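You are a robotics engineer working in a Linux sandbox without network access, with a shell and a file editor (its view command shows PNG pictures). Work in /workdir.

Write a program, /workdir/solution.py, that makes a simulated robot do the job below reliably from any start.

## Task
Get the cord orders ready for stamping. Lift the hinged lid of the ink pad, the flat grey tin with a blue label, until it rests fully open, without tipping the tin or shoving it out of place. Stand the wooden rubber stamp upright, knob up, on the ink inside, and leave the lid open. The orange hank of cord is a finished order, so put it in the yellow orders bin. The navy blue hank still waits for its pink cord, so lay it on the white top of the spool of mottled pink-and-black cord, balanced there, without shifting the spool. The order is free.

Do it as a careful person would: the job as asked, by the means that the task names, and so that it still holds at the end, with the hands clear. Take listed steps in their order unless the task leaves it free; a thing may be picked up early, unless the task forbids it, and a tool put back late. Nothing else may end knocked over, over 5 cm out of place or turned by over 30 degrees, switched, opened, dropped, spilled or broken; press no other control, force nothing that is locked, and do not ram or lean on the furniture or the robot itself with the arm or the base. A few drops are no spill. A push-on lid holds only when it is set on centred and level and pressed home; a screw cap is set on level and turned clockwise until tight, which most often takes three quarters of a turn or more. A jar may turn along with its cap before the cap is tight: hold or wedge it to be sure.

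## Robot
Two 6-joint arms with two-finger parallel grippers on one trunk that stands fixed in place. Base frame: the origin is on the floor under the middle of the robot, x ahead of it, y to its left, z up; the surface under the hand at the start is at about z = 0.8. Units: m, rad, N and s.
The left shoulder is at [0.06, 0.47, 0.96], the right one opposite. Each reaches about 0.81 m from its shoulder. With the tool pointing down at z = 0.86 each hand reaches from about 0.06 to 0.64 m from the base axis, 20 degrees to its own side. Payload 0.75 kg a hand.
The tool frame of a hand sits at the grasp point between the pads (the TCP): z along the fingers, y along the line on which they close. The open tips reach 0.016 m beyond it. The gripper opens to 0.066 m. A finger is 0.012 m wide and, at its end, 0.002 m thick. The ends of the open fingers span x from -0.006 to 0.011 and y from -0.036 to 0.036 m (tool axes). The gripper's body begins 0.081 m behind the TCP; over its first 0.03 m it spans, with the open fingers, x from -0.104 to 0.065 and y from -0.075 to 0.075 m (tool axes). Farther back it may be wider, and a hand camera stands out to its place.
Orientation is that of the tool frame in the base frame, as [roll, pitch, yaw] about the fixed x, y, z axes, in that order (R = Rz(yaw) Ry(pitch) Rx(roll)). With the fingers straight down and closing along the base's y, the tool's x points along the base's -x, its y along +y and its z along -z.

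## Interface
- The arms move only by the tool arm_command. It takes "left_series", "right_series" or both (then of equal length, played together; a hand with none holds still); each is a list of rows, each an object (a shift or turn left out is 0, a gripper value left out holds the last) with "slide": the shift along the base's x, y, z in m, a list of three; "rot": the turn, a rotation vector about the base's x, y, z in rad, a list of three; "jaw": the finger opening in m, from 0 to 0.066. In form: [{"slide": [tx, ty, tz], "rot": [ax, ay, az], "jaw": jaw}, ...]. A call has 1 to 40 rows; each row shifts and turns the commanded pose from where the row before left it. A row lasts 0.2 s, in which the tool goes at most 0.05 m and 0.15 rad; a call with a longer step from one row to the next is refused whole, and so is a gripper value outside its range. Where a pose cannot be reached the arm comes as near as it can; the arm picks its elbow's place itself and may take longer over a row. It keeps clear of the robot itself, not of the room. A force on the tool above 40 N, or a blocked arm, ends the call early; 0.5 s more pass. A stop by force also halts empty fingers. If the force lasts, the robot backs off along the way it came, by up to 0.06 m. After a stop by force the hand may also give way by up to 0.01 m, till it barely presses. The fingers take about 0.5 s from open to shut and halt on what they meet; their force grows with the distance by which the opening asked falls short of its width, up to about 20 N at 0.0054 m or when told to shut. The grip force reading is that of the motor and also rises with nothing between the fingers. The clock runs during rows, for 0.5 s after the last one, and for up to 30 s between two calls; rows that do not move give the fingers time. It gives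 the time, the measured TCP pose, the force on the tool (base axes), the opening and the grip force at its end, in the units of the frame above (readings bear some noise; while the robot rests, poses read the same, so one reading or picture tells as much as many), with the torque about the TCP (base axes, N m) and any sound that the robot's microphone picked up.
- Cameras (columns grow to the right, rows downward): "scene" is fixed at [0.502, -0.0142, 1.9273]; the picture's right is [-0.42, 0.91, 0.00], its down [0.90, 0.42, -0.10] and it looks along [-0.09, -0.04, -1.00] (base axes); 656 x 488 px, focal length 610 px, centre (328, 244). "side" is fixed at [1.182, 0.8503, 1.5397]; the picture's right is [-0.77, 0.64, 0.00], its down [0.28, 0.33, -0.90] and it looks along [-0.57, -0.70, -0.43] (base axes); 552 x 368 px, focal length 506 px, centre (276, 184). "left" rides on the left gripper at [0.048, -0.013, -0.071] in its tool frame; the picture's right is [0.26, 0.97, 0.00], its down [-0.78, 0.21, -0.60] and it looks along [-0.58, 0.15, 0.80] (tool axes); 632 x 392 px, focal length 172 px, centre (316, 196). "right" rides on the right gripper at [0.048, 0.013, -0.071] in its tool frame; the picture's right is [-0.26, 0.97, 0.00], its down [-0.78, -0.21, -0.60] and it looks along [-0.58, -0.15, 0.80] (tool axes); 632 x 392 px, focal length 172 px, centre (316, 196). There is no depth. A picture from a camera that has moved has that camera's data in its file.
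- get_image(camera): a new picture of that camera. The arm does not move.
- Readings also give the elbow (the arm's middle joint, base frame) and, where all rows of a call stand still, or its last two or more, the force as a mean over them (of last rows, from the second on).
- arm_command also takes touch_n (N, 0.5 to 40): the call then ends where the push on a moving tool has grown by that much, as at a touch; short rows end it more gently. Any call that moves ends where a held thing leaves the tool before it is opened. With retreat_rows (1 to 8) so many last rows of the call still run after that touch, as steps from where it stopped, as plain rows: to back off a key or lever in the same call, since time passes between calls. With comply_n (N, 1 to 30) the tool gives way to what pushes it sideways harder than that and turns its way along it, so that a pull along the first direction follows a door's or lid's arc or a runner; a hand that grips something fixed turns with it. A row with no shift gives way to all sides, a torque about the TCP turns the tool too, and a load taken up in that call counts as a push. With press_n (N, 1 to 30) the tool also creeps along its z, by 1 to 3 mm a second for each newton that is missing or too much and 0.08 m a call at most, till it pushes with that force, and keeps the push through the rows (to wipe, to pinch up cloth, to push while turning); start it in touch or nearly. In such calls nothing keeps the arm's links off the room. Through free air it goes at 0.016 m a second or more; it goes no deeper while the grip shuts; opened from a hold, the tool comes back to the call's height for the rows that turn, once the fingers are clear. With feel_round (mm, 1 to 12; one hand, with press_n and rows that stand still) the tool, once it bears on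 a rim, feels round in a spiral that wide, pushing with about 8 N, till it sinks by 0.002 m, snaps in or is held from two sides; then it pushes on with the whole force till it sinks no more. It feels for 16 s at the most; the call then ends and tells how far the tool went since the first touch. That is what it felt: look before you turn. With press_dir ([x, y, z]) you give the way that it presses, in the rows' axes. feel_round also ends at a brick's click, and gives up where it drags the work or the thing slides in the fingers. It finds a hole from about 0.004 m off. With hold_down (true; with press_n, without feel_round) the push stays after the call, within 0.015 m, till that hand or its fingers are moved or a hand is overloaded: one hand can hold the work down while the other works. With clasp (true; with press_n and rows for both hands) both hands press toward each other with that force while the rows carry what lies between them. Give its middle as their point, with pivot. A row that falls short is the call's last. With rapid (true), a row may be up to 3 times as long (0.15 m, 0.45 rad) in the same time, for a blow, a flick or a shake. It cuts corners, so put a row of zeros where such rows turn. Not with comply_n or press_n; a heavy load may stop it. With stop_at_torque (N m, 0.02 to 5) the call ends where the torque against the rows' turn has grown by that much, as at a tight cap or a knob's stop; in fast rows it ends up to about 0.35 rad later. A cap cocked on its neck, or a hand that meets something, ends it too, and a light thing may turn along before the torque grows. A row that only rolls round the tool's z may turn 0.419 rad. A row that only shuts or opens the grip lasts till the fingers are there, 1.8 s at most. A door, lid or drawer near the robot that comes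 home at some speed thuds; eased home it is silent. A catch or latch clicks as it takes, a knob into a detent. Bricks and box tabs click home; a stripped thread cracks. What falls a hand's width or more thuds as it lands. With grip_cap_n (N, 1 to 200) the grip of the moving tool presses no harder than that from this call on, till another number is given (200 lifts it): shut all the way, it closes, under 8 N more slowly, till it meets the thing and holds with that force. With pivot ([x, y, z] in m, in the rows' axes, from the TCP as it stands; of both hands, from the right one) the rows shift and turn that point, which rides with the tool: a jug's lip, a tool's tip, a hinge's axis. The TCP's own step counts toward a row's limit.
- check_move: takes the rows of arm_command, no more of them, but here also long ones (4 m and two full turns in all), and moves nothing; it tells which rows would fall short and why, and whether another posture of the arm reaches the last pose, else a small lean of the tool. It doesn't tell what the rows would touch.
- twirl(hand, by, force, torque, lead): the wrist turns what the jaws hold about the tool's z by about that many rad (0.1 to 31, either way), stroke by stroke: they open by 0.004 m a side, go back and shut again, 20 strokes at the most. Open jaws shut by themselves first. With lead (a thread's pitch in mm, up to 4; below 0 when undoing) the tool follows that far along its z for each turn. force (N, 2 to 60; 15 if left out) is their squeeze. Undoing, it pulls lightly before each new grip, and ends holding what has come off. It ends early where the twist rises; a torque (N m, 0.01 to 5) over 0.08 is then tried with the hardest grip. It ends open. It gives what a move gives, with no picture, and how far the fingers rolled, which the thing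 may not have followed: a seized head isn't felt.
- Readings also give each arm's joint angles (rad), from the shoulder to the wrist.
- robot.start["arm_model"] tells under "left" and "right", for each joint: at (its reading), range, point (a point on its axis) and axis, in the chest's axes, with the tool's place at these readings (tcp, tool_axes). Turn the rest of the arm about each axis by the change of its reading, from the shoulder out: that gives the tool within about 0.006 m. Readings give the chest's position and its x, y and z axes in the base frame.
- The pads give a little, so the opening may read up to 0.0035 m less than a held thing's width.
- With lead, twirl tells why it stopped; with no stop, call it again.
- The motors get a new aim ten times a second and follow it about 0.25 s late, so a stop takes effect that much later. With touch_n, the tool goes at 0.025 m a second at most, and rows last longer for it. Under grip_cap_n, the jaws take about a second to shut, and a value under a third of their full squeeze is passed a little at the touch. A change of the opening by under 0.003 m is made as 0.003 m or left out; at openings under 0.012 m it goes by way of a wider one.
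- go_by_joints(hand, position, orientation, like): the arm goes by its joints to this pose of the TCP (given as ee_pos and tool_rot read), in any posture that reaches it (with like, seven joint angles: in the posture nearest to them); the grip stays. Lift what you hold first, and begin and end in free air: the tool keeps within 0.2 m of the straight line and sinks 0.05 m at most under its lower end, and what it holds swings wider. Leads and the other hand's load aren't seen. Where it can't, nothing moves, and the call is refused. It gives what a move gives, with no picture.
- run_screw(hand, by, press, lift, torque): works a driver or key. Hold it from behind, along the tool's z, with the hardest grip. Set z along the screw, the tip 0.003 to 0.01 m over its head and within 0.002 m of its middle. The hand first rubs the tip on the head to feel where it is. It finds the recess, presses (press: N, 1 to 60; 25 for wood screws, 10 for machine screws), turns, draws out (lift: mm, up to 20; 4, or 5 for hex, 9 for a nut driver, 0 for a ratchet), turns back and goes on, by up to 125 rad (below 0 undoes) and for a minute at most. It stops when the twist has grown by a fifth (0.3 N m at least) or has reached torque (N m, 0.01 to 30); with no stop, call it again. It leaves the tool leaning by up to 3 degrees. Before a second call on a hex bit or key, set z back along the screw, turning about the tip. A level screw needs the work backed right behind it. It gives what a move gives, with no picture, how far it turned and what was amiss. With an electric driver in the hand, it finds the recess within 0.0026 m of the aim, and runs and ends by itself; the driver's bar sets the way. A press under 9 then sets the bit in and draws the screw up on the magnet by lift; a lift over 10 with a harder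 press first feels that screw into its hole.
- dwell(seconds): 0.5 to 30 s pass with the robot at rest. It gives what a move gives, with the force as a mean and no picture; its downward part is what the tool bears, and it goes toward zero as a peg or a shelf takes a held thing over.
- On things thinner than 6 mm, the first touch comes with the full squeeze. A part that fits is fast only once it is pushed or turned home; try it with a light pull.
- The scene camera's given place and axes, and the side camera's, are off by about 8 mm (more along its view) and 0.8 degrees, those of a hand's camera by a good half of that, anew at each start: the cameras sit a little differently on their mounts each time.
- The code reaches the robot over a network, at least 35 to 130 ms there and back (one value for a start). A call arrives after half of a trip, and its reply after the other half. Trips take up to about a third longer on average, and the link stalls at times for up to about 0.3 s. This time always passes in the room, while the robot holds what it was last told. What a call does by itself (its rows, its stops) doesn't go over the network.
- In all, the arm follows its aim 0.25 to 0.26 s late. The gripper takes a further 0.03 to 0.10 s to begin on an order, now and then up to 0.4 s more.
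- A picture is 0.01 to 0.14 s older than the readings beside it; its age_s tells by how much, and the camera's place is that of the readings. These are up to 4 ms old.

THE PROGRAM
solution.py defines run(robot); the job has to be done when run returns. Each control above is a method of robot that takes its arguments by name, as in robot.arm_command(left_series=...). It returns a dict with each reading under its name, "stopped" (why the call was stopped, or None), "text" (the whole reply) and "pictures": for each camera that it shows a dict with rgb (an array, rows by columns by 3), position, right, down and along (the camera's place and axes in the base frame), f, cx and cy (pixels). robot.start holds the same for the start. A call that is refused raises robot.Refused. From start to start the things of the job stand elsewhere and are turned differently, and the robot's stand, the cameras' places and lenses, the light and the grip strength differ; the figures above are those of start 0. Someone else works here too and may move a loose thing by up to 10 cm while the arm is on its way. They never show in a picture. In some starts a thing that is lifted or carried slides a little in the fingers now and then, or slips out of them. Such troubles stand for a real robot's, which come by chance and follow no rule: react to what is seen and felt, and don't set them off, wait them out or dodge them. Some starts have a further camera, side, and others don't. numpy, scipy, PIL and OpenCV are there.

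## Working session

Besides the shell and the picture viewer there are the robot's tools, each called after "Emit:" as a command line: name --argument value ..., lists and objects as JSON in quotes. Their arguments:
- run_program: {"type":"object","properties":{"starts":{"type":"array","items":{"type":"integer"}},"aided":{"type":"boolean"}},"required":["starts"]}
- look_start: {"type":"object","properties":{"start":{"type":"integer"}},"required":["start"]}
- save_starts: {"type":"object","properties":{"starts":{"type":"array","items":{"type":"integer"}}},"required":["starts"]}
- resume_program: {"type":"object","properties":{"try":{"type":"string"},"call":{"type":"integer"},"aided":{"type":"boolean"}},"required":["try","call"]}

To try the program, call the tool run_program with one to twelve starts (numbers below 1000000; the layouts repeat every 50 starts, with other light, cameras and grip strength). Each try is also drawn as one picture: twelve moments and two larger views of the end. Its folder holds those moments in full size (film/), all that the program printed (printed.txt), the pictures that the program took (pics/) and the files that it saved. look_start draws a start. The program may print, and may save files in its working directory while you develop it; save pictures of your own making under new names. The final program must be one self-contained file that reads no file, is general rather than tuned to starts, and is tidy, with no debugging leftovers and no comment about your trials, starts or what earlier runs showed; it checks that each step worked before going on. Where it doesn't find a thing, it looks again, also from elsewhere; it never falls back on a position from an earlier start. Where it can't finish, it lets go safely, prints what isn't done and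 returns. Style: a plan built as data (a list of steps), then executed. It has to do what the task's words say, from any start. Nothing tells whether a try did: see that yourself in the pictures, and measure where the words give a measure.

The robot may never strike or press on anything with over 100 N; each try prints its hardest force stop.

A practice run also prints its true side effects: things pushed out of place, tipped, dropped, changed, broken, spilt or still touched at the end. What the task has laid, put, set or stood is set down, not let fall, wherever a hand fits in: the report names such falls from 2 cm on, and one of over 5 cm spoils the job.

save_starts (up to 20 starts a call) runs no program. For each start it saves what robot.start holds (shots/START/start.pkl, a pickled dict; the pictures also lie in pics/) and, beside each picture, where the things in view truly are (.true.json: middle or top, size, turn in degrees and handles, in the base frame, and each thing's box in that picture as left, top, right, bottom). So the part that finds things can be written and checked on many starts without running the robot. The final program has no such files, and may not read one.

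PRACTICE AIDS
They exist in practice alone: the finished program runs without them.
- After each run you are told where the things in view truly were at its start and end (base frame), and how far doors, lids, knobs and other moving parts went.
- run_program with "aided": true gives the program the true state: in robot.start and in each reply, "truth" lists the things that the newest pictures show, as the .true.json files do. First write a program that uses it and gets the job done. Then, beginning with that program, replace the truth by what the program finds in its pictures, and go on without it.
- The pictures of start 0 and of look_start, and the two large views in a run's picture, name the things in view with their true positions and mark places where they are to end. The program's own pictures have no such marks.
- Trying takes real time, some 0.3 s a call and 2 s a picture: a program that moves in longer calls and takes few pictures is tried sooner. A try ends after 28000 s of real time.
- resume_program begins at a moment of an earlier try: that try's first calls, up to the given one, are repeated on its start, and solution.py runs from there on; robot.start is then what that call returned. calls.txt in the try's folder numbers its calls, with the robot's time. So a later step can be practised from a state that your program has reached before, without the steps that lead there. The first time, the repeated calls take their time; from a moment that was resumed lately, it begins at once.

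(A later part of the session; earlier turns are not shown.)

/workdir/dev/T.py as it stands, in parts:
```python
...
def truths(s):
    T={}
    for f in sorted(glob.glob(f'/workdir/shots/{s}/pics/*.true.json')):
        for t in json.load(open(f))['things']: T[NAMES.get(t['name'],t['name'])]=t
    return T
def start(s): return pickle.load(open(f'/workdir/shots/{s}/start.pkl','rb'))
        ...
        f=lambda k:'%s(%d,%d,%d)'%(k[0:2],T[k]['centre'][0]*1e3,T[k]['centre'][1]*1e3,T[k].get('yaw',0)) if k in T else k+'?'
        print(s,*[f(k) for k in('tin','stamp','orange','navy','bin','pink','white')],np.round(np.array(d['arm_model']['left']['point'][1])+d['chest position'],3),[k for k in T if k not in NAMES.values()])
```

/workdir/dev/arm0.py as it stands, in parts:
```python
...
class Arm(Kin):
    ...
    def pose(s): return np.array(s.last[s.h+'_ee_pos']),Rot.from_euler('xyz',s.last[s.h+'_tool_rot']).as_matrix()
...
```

View /tmp/m.png

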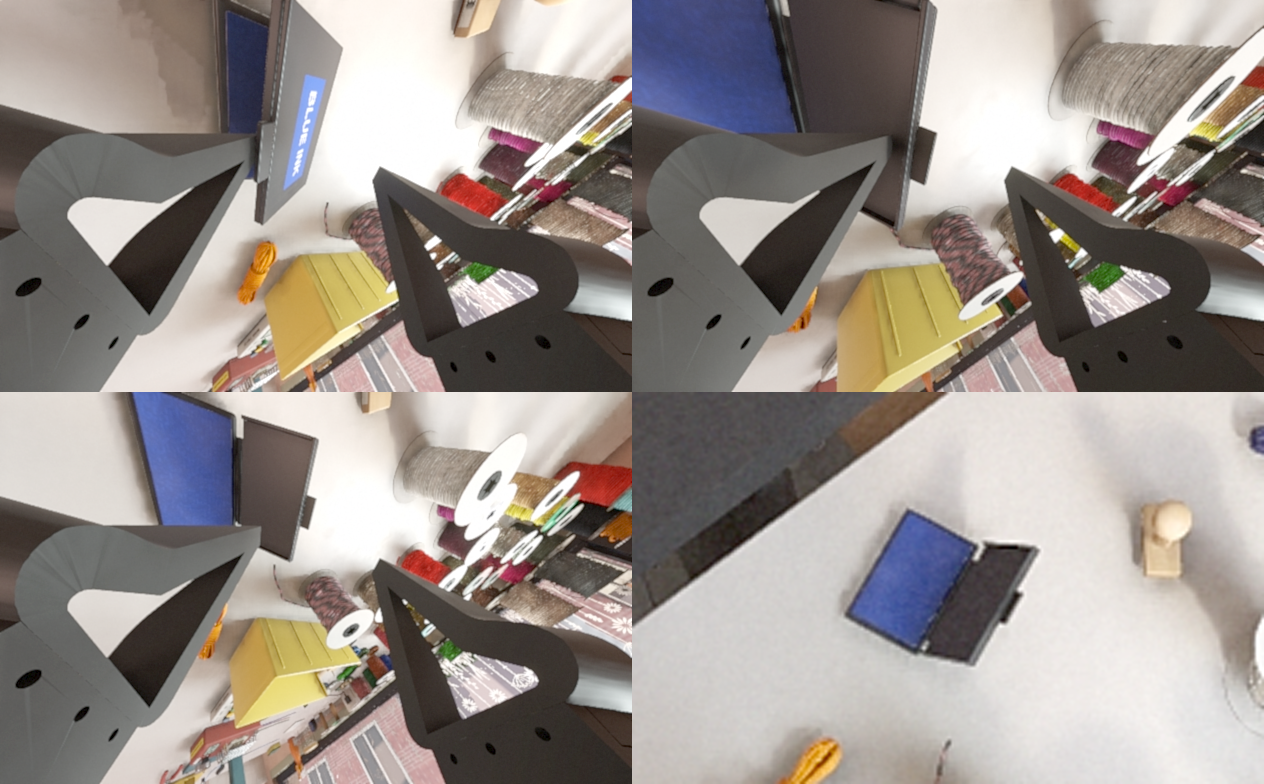

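```bash
mkdir -p /workdir/src; cd /workdir/src; cat > a_head.py <<'EOF'
"""Get the cord orders ready for stamping.

The job is a list of steps (PLAN, at the end of the file). Each step finds its things with the scene camera, plans
against a model of the arm and the table, corrects by the hand's camera, acts, and is then checked by a new look.
Lengths are in metres and angles in radians.
"""
import itertools
from dataclasses import dataclass, field, replace

import cv2
import numpy as np
from scipy import ndimage as ndi
from scipy.spatial.transform import Rotation

HANDS = ('left', 'right')
TABLE = 0.8
UP = np.array([0.0, 0.0, 1.0])
DOWN = np.diag([-1.0, 1.0, -1.0])
DEG = np.pi / 180
JAW = 0.066

# The things, each in its own frame: origin on the table under its middle, x along its length.
HANK_HALF, HANK_RADIUS = 0.067, 0.0145
STAMP_BLOCK = np.array([0.031, 0.016, 0.022])
KNOB_HEIGHT, KNOB_RADIUS = 0.063, 0.015
BIN_HALF, BIN_RIM, BIN_FLOOR = np.array([0.1175, 0.075]), 0.125, 0.007
SPOOL_RADIUS, SPOOL_TOP = 0.046, 0.118
HINGE = np.array([0.0, 0.036, 0.017])
TAB_EDGE = np.array([0.0, -0.048, 0.016])
LID_TOP, INK_TOP = 0.0195, 0.014
PAD_MIDDLE = np.array([0.0, -0.002, INK_TOP])
LID_OPEN = 130 * DEG


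class Setback(Exception):
    """A step did not go as planned; the table is looked at afresh and the step is tried again."""


EOF
cat > b_geom.py <<'EOF'
# ---------------------------------------------------------------- geometry

def unit(v):
    v = np.asarray(v, float)
    return v / np.linalg.norm(v, axis=-1, keepdims=True)


def wrap(angle, period=2 * np.pi):
    return (angle + period / 2) % period - period / 2


def about(axis, angle):
    """Rotation matrices about the x, y or z axis (0, 1, 2)."""
    angle = np.asarray(angle, float)
    i, j = (axis + 1) % 3, (axis + 2) % 3
    m = np.zeros(angle.shape + (3, 3))
    m[..., axis, axis] = 1
    m[..., i, i] = m[..., j, j] = np.cos(angle)
    m[..., j, i] = np.sin(angle)
    m[..., i, j] = -np.sin(angle)
    return m


def turn(rotvec):
    return Rotation.from_rotvec(rotvec).as_matrix()


def rotvec(rot):
    return Rotation.from_matrix(rot).as_rotvec()


def apply(rot, v):
    return (rot @ np.asarray(v, float)[..., None])[..., 0]


def grid(*axes):
    """All combinations of the given values, one flat array for each axis."""
    return [a.ravel() for a in np.meshgrid(*axes, indexing='ij')]


def polyline(corners, step):
    corners = np.asarray(corners, float)
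    parts = [np.linspace(a, b, int(np.ceil(np.linalg.norm(b - a) / step)), endpoint=False)
             for a, b in zip(corners, corners[1:])]
    return np.vstack(parts + [corners[-1:]])


def rectangle(x0, x1, y0, y1, z):
    return np.array([[x0, y0, z], [x1, y0, z], [x1, y1, z], [x0, y1, z], [x0, y0, z]])


def on_lid(points, angle):
    """Where points of the shut lid are in the tin's frame once the lid has opened by the angle."""
    return HINGE + apply(about(0, -np.asarray(angle)), np.asarray(points) - HINGE)


@dataclass
class Solid:
    """A box, or an upright cylinder, that the hand has to keep clear of."""
    middle: np.ndarray
    rot: np.ndarray
    half: tuple
    round: bool = False

    def distance(self, points):
        local = np.abs((points - self.middle) @ self.rot)
        if self.round:
            local = np.stack([np.hypot(local[:, 0], local[:, 1]), np.zeros(len(local)), local[:, 2]], 1)
        over = local - self.half
        return np.linalg.norm(np.maximum(over, 0), axis=1) + np.minimum(over.max(1), 0)


@dataclass
class Thing:
    kind: str
    pos: np.ndarray
    yaw: float = 0.0
    lid: float = 0.0

    @property
    def rot(self):
        return about(2, self.yaw)

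    def place(self, points):
        return self.pos + np.asarray(points) @ self.rot.T

    def local(self, points):
        return (np.asarray(points) - self.pos) @ self.rot

    def block(self, x, y, half_x, half_y, top, round=False):
        return Solid(self.place([x, y, 0]), self.rot, (half_x, half_y, top), round)

    def solids(self):
        if self.kind == 'hank':
            return [self.block(0, 0, HANK_HALF, HANK_RADIUS + 0.002, 2 * HANK_RADIUS)]
        if self.kind == 'stamp':
            return [self.block(0, 0, *STAMP_BLOCK),
                    self.block(0, 0, KNOB_RADIUS, KNOB_RADIUS, KNOB_HEIGHT + KNOB_RADIUS, True)]
        if self.kind == 'spool':
            return [self.block(0, 0, SPOOL_RADIUS + 0.004, SPOOL_RADIUS + 0.004, SPOOL_TOP, True)]
        if self.kind == 'bin':
            x, y = BIN_HALF - 0.003
            return [self.block(*wall, BIN_RIM) for s in (-1, 1)
                    for wall in ((s * x, 0, 0.003, y + 0.003), (0, s * y, x + 0.003, 0.003))]
        lid = Solid(self.place(on_lid([0, -0.007, 0.0175], self.lid)), self.rot @ about(0, -self.lid),
                    (0.055, 0.041, 0.002))
        return [self.block(0, 0, 0.055, 0.038, HINGE[2]), lid]


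def solids_of(things, *leave_out):
    return [s for name, thing in things.items() if name not in leave_out for s in thing.solids()]


EOF
cat > c_kin.py <<'EOF'
# ---------------------------------------------------------------- the arm's shape and reach

FINGER = np.vstack([polyline(edge, 0.009) for edge in (
    [[-0.0016, 0, 0.016], [-0.0141, 0.0033, -0.02], [-0.024, 0.005, -0.045]],
    [[0.0078, 0, 0.016], [0.0134, 0.002, -0.01], [0.02, 0.005, -0.045]],
    [[-0.0016, 0.0026, 0.016], [-0.0141, 0.017, -0.02], [-0.024, 0.044, -0.047], [-0.024, 0.044, -0.07]],
    [[0.0078, 0.0026, 0.016], [0.0134, 0.013, -0.01], [0.02, 0.044, -0.047], [0.02, 0.044, -0.07]])])
PALM = np.vstack([polyline(rectangle(*face), step) for face, step in (
    ((-0.035, 0.035, -0.075, 0.075, -0.081), 0.012), ((-0.035, 0.035, -0.075, 0.075, -0.115), 0.04),
    ((-0.104, -0.035, -0.026, 0.026, -0.081), 0.014), ((-0.104, -0.035, -0.026, 0.026, -0.13), 0.04),
    ((0.035, 0.065, -0.035, 0.035, -0.072), 0.018), ((0.035, 0.065, -0.035, 0.035, -0.11), 0.04),
    ((-0.04, 0.04, -0.04, 0.04, -0.16), 0.04))])
ROOMY = 0.03


def hand_points(jaw):
    finger = FINGER + [0, jaw / 2, 0]
    return np.vstack([finger, finger * [1, -1, 1], PALM])


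def clearance(points, solids):
    """For each set of points (rows), the least distance to the solids, up to ROOMY."""
    flat = points.reshape(-1, 3)
    least = np.full(len(flat), ROOMY)
    for solid in solids:
        reach = np.abs(solid.rot) @ solid.half + ROOMY
        near = np.flatnonzero(flat[:, 2] < solid.middle[2] + reach[2])
        near = near[(np.abs(flat[near, :2] - solid.middle[:2]) < reach[:2]).all(1)]
        least[near] = np.minimum(least[near], solid.distance(flat[near]))
    return least.reshape(points.shape[:-1]).min(-1)


class Linkage:
    """Kinematics of one arm, and what its poses cost in nearness to limits and to things."""
    UPPER, FORE, HAND, BEND = 0.3059, 0.300, 0.200, 0.1974

    def __init__(self, start, hand):
        model = start['arm_model'][hand]
        self.hand = hand
        self.shoulder = np.array(model['point'][1]) + start['chest position']
        self.sign = -1.0 if hand == 'left' else 1.0
        self.limits = np.array(model['range'])[[0, 1, 3, 4, 5, 6]]

    def links(self, q):
        """Elbow, wrist and the forearm's axes."""
        waist = about(2, self.sign * q[..., 0])
        elbow = self.shoulder + self.UPPER * (waist @ about(1, q[..., 1] + self.BEND))[..., 2]
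        fore = waist @ about(1, q[..., 1] + q[..., 2])
        return elbow, elbow + self.FORE * fore[..., 2], fore

    def forward(self, q):
        _, wrist, fore = self.links(q)
        rot = fore @ about(2, self.sign * q[..., 3]) @ about(1, q[..., 4]) @ about(2, self.sign * q[..., 5])
        return wrist + self.HAND * rot[..., 2], rot

    def inverse(self, pos, rot):
        w = pos - self.HAND * rot[..., 2] - self.shoulder
        waist, out = np.arctan2(w[..., 1], w[..., 0]), np.hypot(w[..., 0], w[..., 1])
        cosine = ((w ** 2).sum(-1) - self.UPPER ** 2 - self.FORE ** 2) / (2 * self.UPPER * self.FORE)
        bend = np.arccos(np.clip(cosine, -1, 1))
        lift = np.arctan2(out, w[..., 2]) - np.arctan2(self.FORE * np.sin(bend), self.UPPER + self.FORE * np.cos(bend))
        m = np.swapaxes(about(2, waist) @ about(1, lift + bend), -1, -2) @ rot
        return np.stack([self.sign * waist, lift - self.BEND, bend + self.BEND,
                         self.sign * np.arctan2(m[..., 1, 2], m[..., 0, 2]), np.arccos(np.clip(m[..., 2, 2], -1, 1)),
                         self.sign * np.arctan2(m[..., 2, 1], -m[..., 2, 0])], -1)

    def strain(self, q):
        """Zero for a comfortable posture, growing toward the limits, infinite beyond them."""
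        spare = np.minimum(q - self.limits[:, 0], self.limits[:, 1] - q).min(-1)
        spare = np.minimum.reduce([spare, q[..., 2] - self.BEND - 0.2, q[..., 4] - 0.15, 2.0 - np.abs(q[..., 3])])
        return np.where(spare > 0.05, 2 * np.clip(1 - spare / 0.45, 0, 1) ** 2, np.inf)

    def cost(self, pos, rot, solids, jaw=JAW, load=None, least=0.004):
        """Cost of poses; infinite where one is out of reach or nearer than `least` to a solid."""
        pos, rot = np.broadcast_arrays(pos[..., None], rot)
        shape, pos, rot = pos.shape[:-2], pos[..., 0].reshape(-1, 3), rot.reshape(-1, 3, 3)
        q = self.inverse(pos, rot)
        cost = self.strain(q)
        body = hand_points(jaw) if load is None else np.vstack([hand_points(jaw), load])
        reached = np.flatnonzero(np.isfinite(cost))
        for part in np.array_split(reached, len(reached) // 1000 + 1):
            points = pos[part, None] + body @ np.swapaxes(rot[part], 1, 2)
            elbow, wrist, _ = self.links(q[part])
            fore = wrist[:, None] + np.linspace(0, 1, 8)[:, None] * (elbow - wrist)[:, None] - 0.045 * UP
            points = np.concatenate([points, fore], 1)
            room = np.minimum(clearance(points, solids), points[:, np.flatnonzero(body[:, 2] < -0.035), 2].min(1) - TABLE)
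            cost[part] += np.where(room > least, 6 * (1 - room / ROOMY) ** 3, np.inf)
        return cost.reshape(shape)


EOF
cat > d_lidplan.py <<'EOF'
# ---------------------------------------------------------------- planning: the lid

def hook_pose(angle, lean, sway, side):
    """Tool pose in the tin's frame that bears the lid at `angle` on the inside of one open finger.

    The hand leans by `lean` toward the tab's side and by `sway` along the hinge; `side` picks the finger.
    """
    rot = about(0, lean) @ about(1, sway) @ DOWN @ about(2, np.where(np.asarray(side) < 0, 0, np.pi))
    slope = angle + lean
    depth = 0.012 - 0.0047 * np.abs(np.sin(sway)) + 0.008 * np.clip((slope - 65 * DEG) / (30 * DEG), 0, 1)
    depth = depth + 0.006 * np.clip(angle / (30 * DEG), 0, 1) * np.clip(1 - lean / (25 * DEG), 0, 1)
    along = apply(about(0, lean - np.maximum(slope - np.pi / 2, 0)), UP)
    tip = on_lid(TAB_EDGE, angle) - depth[..., None] * along
    tip[..., 0] = -depth * np.tan(sway) * np.clip((100 * DEG - slope) / (30 * DEG), 0, 1)
    finger = np.stack(np.broadcast_arrays(0.003, np.asarray(side) * JAW / 2, 0.016), -1)
    return tip - apply(rot, finger), rot


def hook_entry(angle, lean, sway, side):
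    """Poses that bring the finger down beside the tab, the last a little short of touching it."""
    pos, rot = hook_pose(angle, lean, sway, side)
    away = apply(about(0, np.minimum(lean, 0)), [0, -1, 0])
    return [(pos + back * away + rise * UP, rot) for back, rise in ((0.013, 0.08), (0.013, 0.028), (0.010, 0))]


def hook_exit(lean, sway, side):
    pos, rot = hook_pose(LID_OPEN, lean, sway, side)
    return [(pos + shift, rot) for shift in (np.array([0, -0.014, 0.012]), np.array([0, -0.02, 0.07]))]


def plan_hook(arm, things, angle):
    """Cheapest way to swing the lid from `angle` to fully open: (cost, side, angles, leans, sways)."""
    tin = things['tin']
    solids = solids_of(things, 'tin')
    angles = np.linspace(angle, LID_OPEN, max(int(np.ceil((LID_OPEN - angle) / (15 * DEG))), 1) + 1)
    lean, sway = grid(np.arange(-45, 46, 7.5) * DEG, np.arange(-50, 51, 10) * DEG)
    change = np.hypot(lean[:, None] - lean, sway[:, None] - sway)
    best = (np.inf,)

    def cost_of(pose):
        return arm.cost(tin.place(pose[0]), tin.rot @ pose[1], solids)

    for side in (-1, 1):
        total = np.mean([cost_of(pose) for pose in hook_entry(angle, lean, sway, side)], 0)
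        total += 3 * np.abs(sway) + 10 * np.clip(30 * DEG - lean - angle, 0, None)
        came, before = [], None
        for a in angles:
            pos, rot = hook_pose(a, lean, sway, side)
            q = arm.inverse(tin.place(pos), tin.rot @ rot)
            if before is not None:
                smooth = (change < 13 * DEG) & (np.abs(q[:, None] - before).max(-1) < 0.6)
                ways = np.where(smooth, total + 2 * change, np.inf)
                came.append(ways.argmin(1))
                total = ways.min(1)
            total = np.where(a + lean > 29 * DEG, total + 0.4 * cost_of((pos, rot)), np.inf)
            before = q
        total += 0.3 * sum(cost_of(pose) for pose in hook_exit(lean, sway, side))
        if total.min() < best[0]:
            way = [total.argmin()]
            for step in came[::-1]:
                way.insert(0, step[way[0]])
            best = (total.min(), side, angles, lean[way], sway[way])
    return best


PINCH_JAW, PINCH_LIFT = 0.046, 45 * DEG


def pinch_pose(angle, lean, flip, follow):
    """Tool pose in the tin's frame that holds the tab by its ends; the hand turns by `follow` of the lid's angle."""
    rot = about(0, lean) @ DOWN @ about(2, flip * np.pi / 2)
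    edge = polyline(FINGER[[0, 4]], 0.001), polyline(FINGER[[8, 11]], 0.001)
    outline = np.vstack(edge) @ rot.T
    rise = 0.007 - outline[:, 2].min()
    pos = np.array([0, -0.0405 - outline[outline[:, 2] + rise < LID_TOP, 1].max(), rise])
    tab = np.array([0, -0.044, 0.018])
    swing = about(0, -follow * np.asarray(angle))
    return on_lid(tab, angle) + apply(swing, pos - tab), swing @ rot


def plan_pinch(arm, things):
    """Cheapest way to raise the shut lid part way by its tab: (cost, lean, flip, follow)."""
    tin = things['tin']
    solids = solids_of(things, 'tin')
    best = (np.inf,)
    for lean, flip, follow in itertools.product(np.arange(-45, 46, 7.5) * DEG, (-1, 1), (1, 0.5, 0)):
        pos, rot = pinch_pose(np.array([0, 0, 0.33, 0.67, 1, 1]) * PINCH_LIFT, lean, flip, follow)
        pos[[0, -1]] += 0.06 * UP
        cost = arm.cost(tin.place(pos), tin.rot @ rot, solids, PINCH_JAW).mean() * 2 + abs(lean) + (1 - follow)
        best = min(best, (cost, lean, flip, follow))
    return best


EOF
cd ..; cat > dev/t_lid.py <<'EOF'
import sys,time; sys.path.insert(0,'dev'); import T
exec(''.join(open(f'src/{f}.py').read() for f in('a_head','b_geom','c_kin','d_lidplan')))
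np.set_printoptions(precision=3,suppress=True,linewidth=170)
def world(s):
    t=T.truths(s); W={}
    for k,kind in(('tin','tin'),('stamp','stamp'),('orange','hank'),('navy','hank'),('bin','bin'),('pink','spool'),('white','spool')):
        if k in t: W[k]=Thing(kind,np.array(t[k]['centre'][:2]+[.8]),np.radians(t[k]['yaw']+(90 if k=='bin' else 0)))
    return W
if __name__=='__main__':
  print(FINGER[:14])
  for s in range(35):
    W=world(s); W.pop('orange'); W['navy']=Thing('hank',W['pink'].pos+[0,0,.118],-.7); d=T.start(s); A=[Linkage(d,h) for h in HANDS]; t0=time.time()
    f=lambda b:'%.1f s%d th%s sw%s'%(b[0],b[1],np.round(b[3][[0,-1]]/DEG),np.round(b[4][[0,-1]]/DEG)) if len(b)>1 else 'inf'
    H=[plan_hook(a,W,0.) for a in A]; P=[plan_pinch(a,W) for a in A]; H2=[plan_hook(a,W,PINCH_LIFT)[0] for a in A]
    print(s,int(W['tin'].yaw/DEG),'|',f(H[0]),'|',f(H[1]),'| pinch',[np.round([p[0],p[1]/DEG,p[3]],1).tolist() if len(p)>1 else 'inf' for p in P],np.round(H2,1),round(time.time()-t0,1))
EOF
python3 dev/t_lid.py
```

```text
[[-0.002  0.     0.016]
 [-0.004  0.001  0.009]
 [-0.007  0.001  0.002]
 [-0.009  0.002 -0.006]
 [-0.012  0.003 -0.013]
 [-0.014  0.003 -0.02 ]
 [-0.017  0.004 -0.028]
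 [-0.021  0.004 -0.037]
 [-0.024  0.005 -0.045]
 [ 0.008  0.     0.016]
 [ 0.01   0.001  0.007]
 [ 0.012  0.001 -0.001]
 [ 0.013  0.002 -0.01 ]
 [ 0.015  0.003 -0.019]]
0 -5 | 0.6 s1 th[30. 30.] sw[0. 0.] | 0.7 s1 th[38. 45.] sw[  0. -10.] | pinch [[0.0, 0.0, 1.0], [1.3, 37.5, 0.5]] [0.  0.4] 0.6
1 -68 | 0.0 s-1 th[30. 30.] sw[0. 0.] | 0.0 s1 th[38. 38.] sw[0. 0.] | pinch [[0.0, 0.0, 1.0], [0.8, 45.0, 1.0]] [0. 0.] 0.6
2 86 | inf | 3.9 s1 th[30. 30.] sw[-40. -40.] | pinch [[0.0, 0.0, 1.0], 'inf'] [0.  1.2] 0.6
3 162 | 0.0 s1 th[30. 30.] sw[0. 0.] | inf | pinch [[0.3, 15.0, 1.0], [0.8, -7.5, 0.5]] [0. 0.] 0.7
4 -110 | inf | inf | pinch [[1.2, 7.5, 0.0], [3.2, 22.5, 0.0]] [inf inf] 0.5
5 -169 | 1.5 s1 th[30. 45.] sw[ 0. 10.] | 1.2 s-1 th[30. 30.] sw[20. 20.] | pinch [[2.5, 22.5, 0.0], [0.0, 0.0, 1.0]] [0.9 0. ] 0.5
6 76 | inf | inf | pinch [[1.6, -22.5, 0.0], 'inf'] [1.4 3.9] 0.5
7 -70 | 0.0 s-1 th[30. 30.] sw[0. 0.] | 0.0 s1 th[30. 30.] sw[0. 0.] | pinch [[0.0, 0.0, 1.0], [0.5, 30.0, 1.0]] [0. 0.] 0.6
8 100 | 2.8 s1 th[30. 30.] sw[40. 40.] | inf | pinch [[0.0, 0.0, 1.0], [2.8, -45.0, 0.5]] [0.  1.1] 0.6
9 116 | 0.0 s1 th[30. 30.] sw[0. 0.] | inf | pinch [[0.0, 0.0, 1.0], [0.4, -15.0, 1.0]] [0. 0.] 0.7
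10 105 | 4.4 s-1 th[30. 30.] sw[40. 30.] | inf | pinch [[1.6, -30.0, 0.5], 'inf'] [0.1 3.3] 0.5
11 -115 | 0.0 s-1 th[30. 30.] sw[0. 0.] | 0.6 s1 th[30. 30.] sw[10. 10.] | pinch [[0.4, 22.5, 1.0], [0.5, 0.0, 1.0]] [0.  0.5] 0.6
12 -84 | 0.0 s-1 th[38. 38.] sw[0. 0.] | 0.0 s1 th[30. 30.] sw[0. 0.] | pinch [[0.7, 37.5, 1.0], [0.6, 30.0, 1.0]] [0. 0.] 0.6
13 24 | inf | 0.0 s-1 th[38. 38.] sw[0. 0.] | pinch [[0.6, 0.0, 0.5], [0.8, 37.5, 1.0]] [0. 0.] 0.6
14 13 | inf | 0.0 s-1 th[38. 38.] sw[0. 0.] | pinch [[0.9, -15.0, 0.5], [0.9, 22.5, 0.5]] [0. 0.] 0.6
15 47 | inf | 1.7 s1 th[38. 45.] sw[-20. -30.] | pinch [[2.0, -37.5, 0.0], [1.2, -15.0, 1.0]] [1.  0.4] 0.6
16 -110 | inf | inf | pinch [[1.1, 7.5, 0.0], [3.0, 22.5, 0.0]] [inf inf] 0.5
17 109 | 1.2 s-1 th[30. 30.] sw[20. 20.] | inf | pinch [[0.1, 0.0, 1.0], 'inf'] [0. 4.] 0.5
18 150 | 1.4 s1 th[30. 30.] sw[20. 20.] | inf | pinch [[1.1, 0.0, 0.0], [0.6, 0.0, 0.5]] [0. 0.] 0.6
19 167 | 1.0 s1 th[38. 38.] sw[-10.   0.] | inf | pinch [[1.1, 0.0, 0.0], [1.0, -15.0, 1.0]] [0. 0.] 0.5
20 -56 | 0.7 s-1 th[30. 30.] sw[-10. -10.] | 0.7 s-1 th[30. 45.] sw[0. 0.] | pinch ['inf', [1.3, 15.0, 0.0]] [0.6 0.4] 0.5
21 27 | inf | 2.0 s-1 th[30. 30.] sw[-20. -20.] | pinch [[1.7, -30.0, 0.0], [0.7, -7.5, 1.0]] [0.1 0. ] 0.7
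22 -2 | 2.7 s1 th[30. 30.] sw[-30. -30.] | 0.8 s-1 th[38. 45.] sw[  0. -10.] | pinch [[0.6, 0.0, 1.0], [1.4, 22.5, 0.0]] [0.  0.5] 0.5
23 103 | inf | inf | pinch [[0.2, -7.5, 1.0], [0.7, -22.5, 1.0]] [0.  0.2] 0.6
24 -121 | 2.9 s-1 th[38. 45.] sw[ 0. 10.] | 3.1 s1 th[38. 45.] sw[10. 20.] | pinch [[1.0, 30.0, 0.5], [0.4, 22.5, 1.0]] [2.8 3. ] 0.5
25 159 | 3.4 s-1 th[30. 30.] sw[20. 30.] | inf | pinch ['inf', [1.9, -30.0, 0.5]] [1.7 0. ] 0.5
26 5 | inf | 1.3 s-1 th[30. 30.] sw[-10. -10.] | pinch [[2.7, -45.0, 0.0], [1.4, 15.0, 0.0]] [1.3 0.5] 0.4
27 100 | inf | inf | pinch ['inf', 'inf'] [1.6 inf] 0.5
28 143 | 2.5 s1 th[30. 30.] sw[30. 30.] | inf | pinch [[0.8, 0.0, 0.5], [2.2, -37.5, 0.0]] [0.2 inf] 0.5
29 165 | 0.3 s1 th[30. 30.] sw[ 0. 10.] | inf | pinch [[0.5, 22.5, 1.0], [2.1, -37.5, 0.5]] [0.2 2.3] 0.6
30 -81 | inf | inf | pinch [[3.8, 45.0, 0.0], [0.7, 37.5, 1.0]] [inf inf] 0.5
31 10 | 3.7 s-1 th[30. 30.] sw[-40. -40.] | 0.0 s-1 th[30. 30.] sw[0. 0.] | pinch [[0.5, 7.5, 1.0], [0.7, 30.0, 1.0]] [0. 0.] 0.7
32 179 | 0.8 s-1 th[30. 45.] sw[ 0. 10.] | 3.5 s1 th[30. 30.] sw[40. 40.] | pinch [[1.4, 22.5, 0.0], [0.7, -7.5, 0.5]] [0.5 0. ] 0.5
33 -2 | 1.3 s1 th[30. 30.] sw[-20. -20.] | 0.2 s-1 th[38. 38.] sw[0. 0.] | pinch [[0.0, 0.0, 1.0], [1.0, 30.0, 0.5]] [0. 0.] 0.6
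34 -34 | 1.2 s1 th[30. 30.] sw[-20. -20.] | 0.7 s1 th[30. 30.] sw[-10. -10.] | pinch [[0.1, 0.0, 1.0], [0.8, 15.0, 0.5]] [0. 0.] 0.6
```

```bash
cd /workdir/src; python3 - <<'EOF'
s=open('c_kin.py').read()
a=s.index("    def cost(self")
s=s[:a]+'''    def cost(self, pos, rot, solids, jaw=JAW, load=None, handled=(), least=0.004):
        """Cost of poses; infinite where one is out of reach or nearer than `least` to a solid.

        `load` are points of a held thing in the tool's frame. The fingers' ends may touch the `handled` solids.
        """
        pos, rot = np.broadcast_arrays(pos[..., None], rot)
        shape, pos, rot = pos.shape[:-2], pos[..., 0].reshape(-1, 3), rot.reshape(-1, 3, 3)
        q = self.inverse(pos, rot)
        cost = self.strain(q)
        hand = hand_points(jaw)
        bulk = np.flatnonzero(hand[:, 2] < -0.04)
        body = hand if load is None else np.vstack([hand, load])
        reached = np.flatnonzero(np.isfinite(cost))
        for part in np.array_split(reached, len(reached) // 1000 + 1):
            if not len(part):
                break
            points = pos[part, None] + body @ np.swapaxes(rot[part], 1, 2)
            elbow, wrist, _ = self.links(q[part])
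            fore = wrist[:, None] + np.linspace(0, 1, 8)[:, None] * (elbow - wrist)[:, None] - 0.045 * UP
            room = np.minimum(clearance(np.concatenate([points, fore], 1), solids), points[:, bulk, 2].min(1) - TABLE)
            room = np.minimum(room, clearance(points[:, bulk], handled) + 0.003)
            cost[part] += np.where(room > least, 6 * (1 - room / ROOMY) ** 3, np.inf)
        return cost.reshape(shape)


'''
open('c_kin.py','w').write(s)
EOF
cat > d_lidplan.py <<'EOF'
# ---------------------------------------------------------------- planning: the lid

def leaning(lean, sway, spin):
    """Tool axes, fingers down, spun about the vertical, then leant toward +x (sway) and toward -y (lean)."""
    return about(0, lean) @ about(1, sway) @ about(2, spin) @ DOWN


@dataclass
class Hook:
    """A way to bear the lid on a finger: on the inside of the open hand's rear finger, or on the shut fingers."""
    start: float
    spin: float
    shut: bool
    cost: float = np.inf
    angles: np.ndarray = None
    leans: np.ndarray = None
    sways: np.ndarray = None

    @property
    def jaw(self):
        return 0.0 if self.shut else JAW

    def edge(self, lean, rot):
        """The leading edge of the finger's end: its tip, its direction, and the height of the tip over the lowest corner."""
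        ends = []
        for x0, x1, inner, outer, z in ((-0.0016, 0.0078, 0, 0.0026, 0.016), (-0.0058, 0.0104, 0.001, 0.0074, 0.004)):
            rear = -np.sign(np.cos(self.spin))
            y0, y1 = (-outer, outer) if self.shut else (rear * (JAW / 2 + inner), rear * (JAW / 2 + outer))
            corners = rectangle(x0, x1, y0, y1, z)[:4] @ np.swapaxes(rot, -1, -2)
            ahead = (corners * about(0, lean)[..., None, :, 1]).sum(-1)
            weight = np.exp((ahead - ahead.max(-1, keepdims=True)) / 0.0005)
            ends.append(((corners * weight[..., None]).sum(-2) / weight.sum(-1)[..., None], corners[..., 2].min(-1)))
        (tip, lowest), (root, _) = ends
        return tip, root - tip, tip[..., 2] - lowest

    def pose(self, angle, lean, sway):
        """Tool pose in the tin's frame with the lid at `angle`, the edge's slant, and its length under the lid."""
        rot = leaning(lean, sway, self.spin)
        tip, edge, drop = self.edge(lean, rot)
        slant = np.arctan2(-edge[..., 1], edge[..., 2])
        slope = slant + angle
        first = np.minimum((0.012 - drop) / np.cos(slant), 0.013) + 0.005 * min(self.start / (20 * DEG), 1)
        depth = first + (0.02 - first) * np.clip((slope - 65 * DEG) / (30 * DEG), 0, 1)
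        point = on_lid(TAB_EDGE, angle) - depth[..., None] * apply(about(0, slant - np.maximum(slope - np.pi / 2, 0)), UP)
        point[..., 0] = -depth * edge[..., 0] / np.hypot(edge[..., 1], edge[..., 2])
        return point - tip, rot, slant, depth

    def entry(self, lean, sway):
        """Poses that bring the finger down beside the tab."""
        pos, rot, slant, depth = self.pose(self.start, lean, sway)
        back = np.multiply.outer(np.maximum(depth * np.sin(slant), 0) + 0.005, [0, -1, 0])
        return [(pos + back + shift, rot) for shift in np.array([[0, -0.003, 0.075], [0, -0.002, 0.028], [0, 0, 0]])]

    def exit(self, lean, sway):
        pos, rot = self.pose(LID_OPEN, lean, sway)[:2]
        return [(pos + shift, rot) for shift in np.array([[0, -0.014, 0.012], [0, -0.025, 0.065]])]

    def along(self, angle):
        return self.pose(angle, np.interp(angle, self.angles, self.leans), np.interp(angle, self.angles, self.sways))[:2]


def route_hook(arm, things, hook):
    """The hook with the cheapest leans and sways along the lid's whole arc, found by dynamic programming."""
    tin, solids = things['tin'], solids_of(things, 'tin')
    angles = np.linspace(hook.start, LID_OPEN, max(int(np.ceil((LID_OPEN - hook.start) / (15 * DEG))), 1) + 1)
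    lean, sway = grid(np.arange(-45, 68, 7.5) * DEG, np.arange(-50, 51, 10) * DEG)
    change = np.hypot(lean[:, None] - lean, sway[:, None] - sway)

    def add(total, weight, pos, rot, angle):
        live = np.isfinite(total)
        total[live] += weight * arm.cost(tin.place(pos[live]), tin.rot @ rot[live], solids, hook.jaw,
                                         handled=replace(tin, lid=angle).solids())

    _, _, slant, depth = hook.pose(hook.start, lean, sway)
    bite = depth * np.sin(np.minimum(slant + hook.start, np.pi / 2))
    total = np.where(bite > 0.0048, 2 * np.abs(sway) + 800 * np.clip(0.0065 - bite, 0, None), np.inf)
    for pose in hook.entry(lean, sway):
        add(total, 0.33, *pose, hook.start)
    came, before = [], None
    for angle in angles:
        pos, rot, slant, _ = hook.pose(angle, lean, sway)
        q = arm.inverse(tin.place(pos), tin.rot @ rot)
        if before is not None:
            smooth = (change < 13 * DEG) & (np.abs(q[:, None] - before).max(-1) < 0.6)
            ways = np.where(smooth, total + 2 * change, np.inf)
            came.append(ways.argmin(1))
            total = ways.min(1)
        total[angle + slant < 26 * DEG] = np.inf
        add(total, 0.35, pos, rot, angle)
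        if not np.isfinite(total).any():
            return hook
        before = q
    for pose in hook.exit(lean, sway):
        add(total, 0.25, *pose, LID_OPEN)
    way = [total.argmin()]
    for step in came[::-1]:
        way.insert(0, step[way[0]])
    oddness = 0.7 * hook.shut + (0 if hook.shut else abs(wrap(hook.spin, np.pi)))
    return replace(hook, cost=total.min() + oddness, angles=angles, leans=lean[way], sways=sway[way])


def plan_hook(arm, things, start):
    """The cheapest way to swing the lid from the angle `start` to fully open."""
    best = Hook(start, 0, False)
    for shut, spins in ((False, (0, 180)), (False, (-40, -20, 20, 40, 140, 160, 200, 220)), (True, range(0, 360, 30))):
        for spin in spins:
            best = min(best, route_hook(arm, things, Hook(start, spin * DEG, shut)), key=lambda hook: hook.cost)
        if best.cost < 0.7:
            break
    return best


@dataclass
class Pinch:
    """A way to raise the shut lid part way by the ends of its tab; the hand turns by `follow` of the lid's angle."""
    lean: float
    sway: float
    spin: float
    follow: float
    cost: float = np.inf
    jaw = 0.046
    lift = 50 * DEG

    def along(self, angle):
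        rot = about(1, self.sway) @ leaning(self.lean, 0, self.spin)
        outline = polyline([[-0.0141, 0, -0.02], [-0.0016, 0, 0.016], [0.0078, 0, 0.016], [0.0134, 0, -0.01]], 0.001) @ rot.T
        rise = 0.006 + self.jaw / 2 * abs(self.sway) - outline[:, 2].min()
        pos = np.array([0, -0.0405 - outline[outline[:, 2] + rise < LID_TOP + 0.015 * abs(self.sway), 1].max(), rise])
        tab = np.array([0, -0.044, 0.018])
        swing = about(0, -self.follow * np.asarray(angle))
        pos[0] = (rise - tab[2]) * np.tan(self.sway)
        return on_lid(tab, angle) + apply(swing, pos - tab), swing @ rot


def plan_pinch(arm, things):
    tin, solids = things['tin'], solids_of(things, 'tin')
    pinches = [Pinch(lean * DEG, sway * DEG, spin * DEG, follow) for lean, sway, spin, follow in
               itertools.product(np.arange(-45, 46, 7.5), (0, -10, 10), (-90, 90), (1, 0.5, 0))]
    pos, rot = map(np.array, zip(*(p.along(np.array([0, 0, 0.33, 0.67, 1, 1]) * p.lift) for p in pinches)))
    pos[:, [0, -1]] += 0.06 * UP
    for pinch, cost in zip(pinches, arm.cost(tin.place(pos), tin.rot @ rot, solids, Pinch.jaw)):
        pinch.cost = 2 * cost.mean() + abs(pinch.lean) + 5 * abs(pinch.sway) + 1 - pinch.follow
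    return min(pinches, key=lambda pinch: pinch.cost)


EOF
cd ..; python3 - <<'EOF'
s=open('dev/t_lid.py').read()
s=s[:s.index("if __name__")]+'''if __name__=='__main__':
  for s in range(35):
    W=world(s); W.pop('orange'); W['navy']=Thing('hank',W['pink'].pos+[0,0,.118],-.7); d=T.start(s); A=[Linkage(d,h) for h in HANDS]; t0=time.time()
    f=lambda b:'%.1f %s%d th%s sw%s'%(b.cost,'S' if b.shut else 'o',b.spin/DEG,np.round(b.leans[[0,-1]]/DEG),np.round(b.sways[[0,-1]]/DEG)) if b.cost<99 else 'inf'
    H=min((plan_hook(a,W,0.) for a in A),key=lambda h:h.cost); o=''
    if H.cost>2:
        P=min((plan_pinch(a,W) for a in A),key=lambda h:h.cost); H2=min((plan_hook(a,W,Pinch.lift) for a in A),key=lambda h:h.cost)
        o='| pinch %.1f l%d s%d f%.1f | %s'%(P.cost,P.lean/DEG,P.sway/DEG,P.follow,f(H2))
    print(s,int(W['tin'].yaw/DEG),'|',f(H),o,round(time.time()-t0,1))
'''
open('dev/t_lid.py','w').write(s)
EOF
python3 dev/t_lid.py
```

```text
0 -5 | 0.4 o180 th[30. 30.] sw[-10. -10.]  0.3
1 -68 | 0.0 o0 th[30. 30.] sw[0. 0.]  0.3
2 86 | 4.3 o180 th[30. 22.] sw[-40. -30.] | pinch 0.0 l0 s0 f1.0 | 0.0 o0 th[7. 7.] sw[0. 0.] 1.4
3 162 | 0.0 o180 th[30. 30.] sw[0. 0.]  0.2
4 -110 | 1.5 o20 th[38. 38.] sw[10.  0.]  1.1
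5 -169 | 0.8 o0 th[30. 30.] sw[20. 20.]  0.9
6 76 | inf | pinch 1.6 l-22 s0 f0.0 | 0.4 o20 th[0. 0.] sw[0. 0.] 1.1
7 -70 | 0.0 o180 th[30. 30.] sw[0. 0.]  0.3
8 100 | 2.7 o180 th[30. 30.] sw[40. 40.] | pinch 0.0 l0 s0 f1.0 | 0.0 o0 th[22. 22.] sw[0. 0.] 0.6
9 116 | 0.0 o180 th[30. 30.] sw[0. 0.]  0.3
10 105 | 4.5 o0 th[30. 22.] sw[40. 30.] | pinch 1.6 l-29 s0 f0.5 | 0.0 o180 th[-22. -22.] sw[0. 0.] 0.8
11 -115 | 0.0 o0 th[30. 30.] sw[0. 0.]  0.3
12 -84 | 0.0 o180 th[30. 30.] sw[0. 0.]  0.2
13 24 | 0.0 o0 th[38. 38.] sw[0. 0.]  0.2
14 13 | 0.0 o0 th[38. 38.] sw[0. 0.]  0.2
15 47 | 1.3 o200 th[45. 45.] sw[-10. -10.]  0.6
16 -110 | 3.6 o-40 th[45. 60.] sw[  0. -10.] | pinch 1.1 l7 s0 f0.0 | 1.8 o140 th[68. 68.] sw[0. 0.] 3.1
17 109 | 0.8 o0 th[30. 30.] sw[20. 20.]  0.6
18 150 | 1.0 o180 th[30. 30.] sw[20. 20.]  0.5
19 167 | 0.7 o200 th[38. 38.] sw[ 0. 10.]  0.6
20 -56 | 0.5 o0 th[30. 30.] sw[-10. -10.]  0.2
21 27 | 1.6 o0 th[30. 30.] sw[-20. -20.]  0.3
22 -2 | 0.9 o180 th[30. 45.] sw[  0. -10.]  0.6
23 103 | inf | pinch 0.2 l-7 s0 f1.0 | 0.0 o180 th[-22. -22.] sw[0. 0.] 0.4
24 -121 | 0.4 o-20 th[38. 38.] sw[0. 0.]  0.9
25 159 | 3.0 o-20 th[45. 60.] sw[20. 20.] | pinch 2.0 l-29 s0 f0.5 | 0.0 o0 th[-22. -22.] sw[0. 0.] 1.4
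26 5 | 1.0 o0 th[30. 30.] sw[-10. -10.]  0.4
27 100 | inf | pinch 4.5 l-37 s10 f0.0 | 0.7 o180 th[-22. -22.] sw[20. 20.] 0.8
28 143 | 2.1 o180 th[22. 22.] sw[20. 20.] | pinch 0.9 l0 s0 f0.5 | 0.1 o180 th[30. 30.] sw[0. 0.] 0.6
29 165 | 0.3 o180 th[30. 30.] sw[ 0. 10.]  0.2
30 -81 | 1.5 o200 th[38. 45.] sw[10. 10.]  1.0
31 10 | 0.0 o0 th[30. 30.] sw[0. 0.]  0.4
32 179 | 0.8 o0 th[30. 45.] sw[ 0. 10.]  0.7
33 -2 | 0.2 o0 th[38. 38.] sw[0. 0.]  0.6
34 -34 | 0.5 o180 th[30. 30.] sw[-10. -10.]  0.6
```

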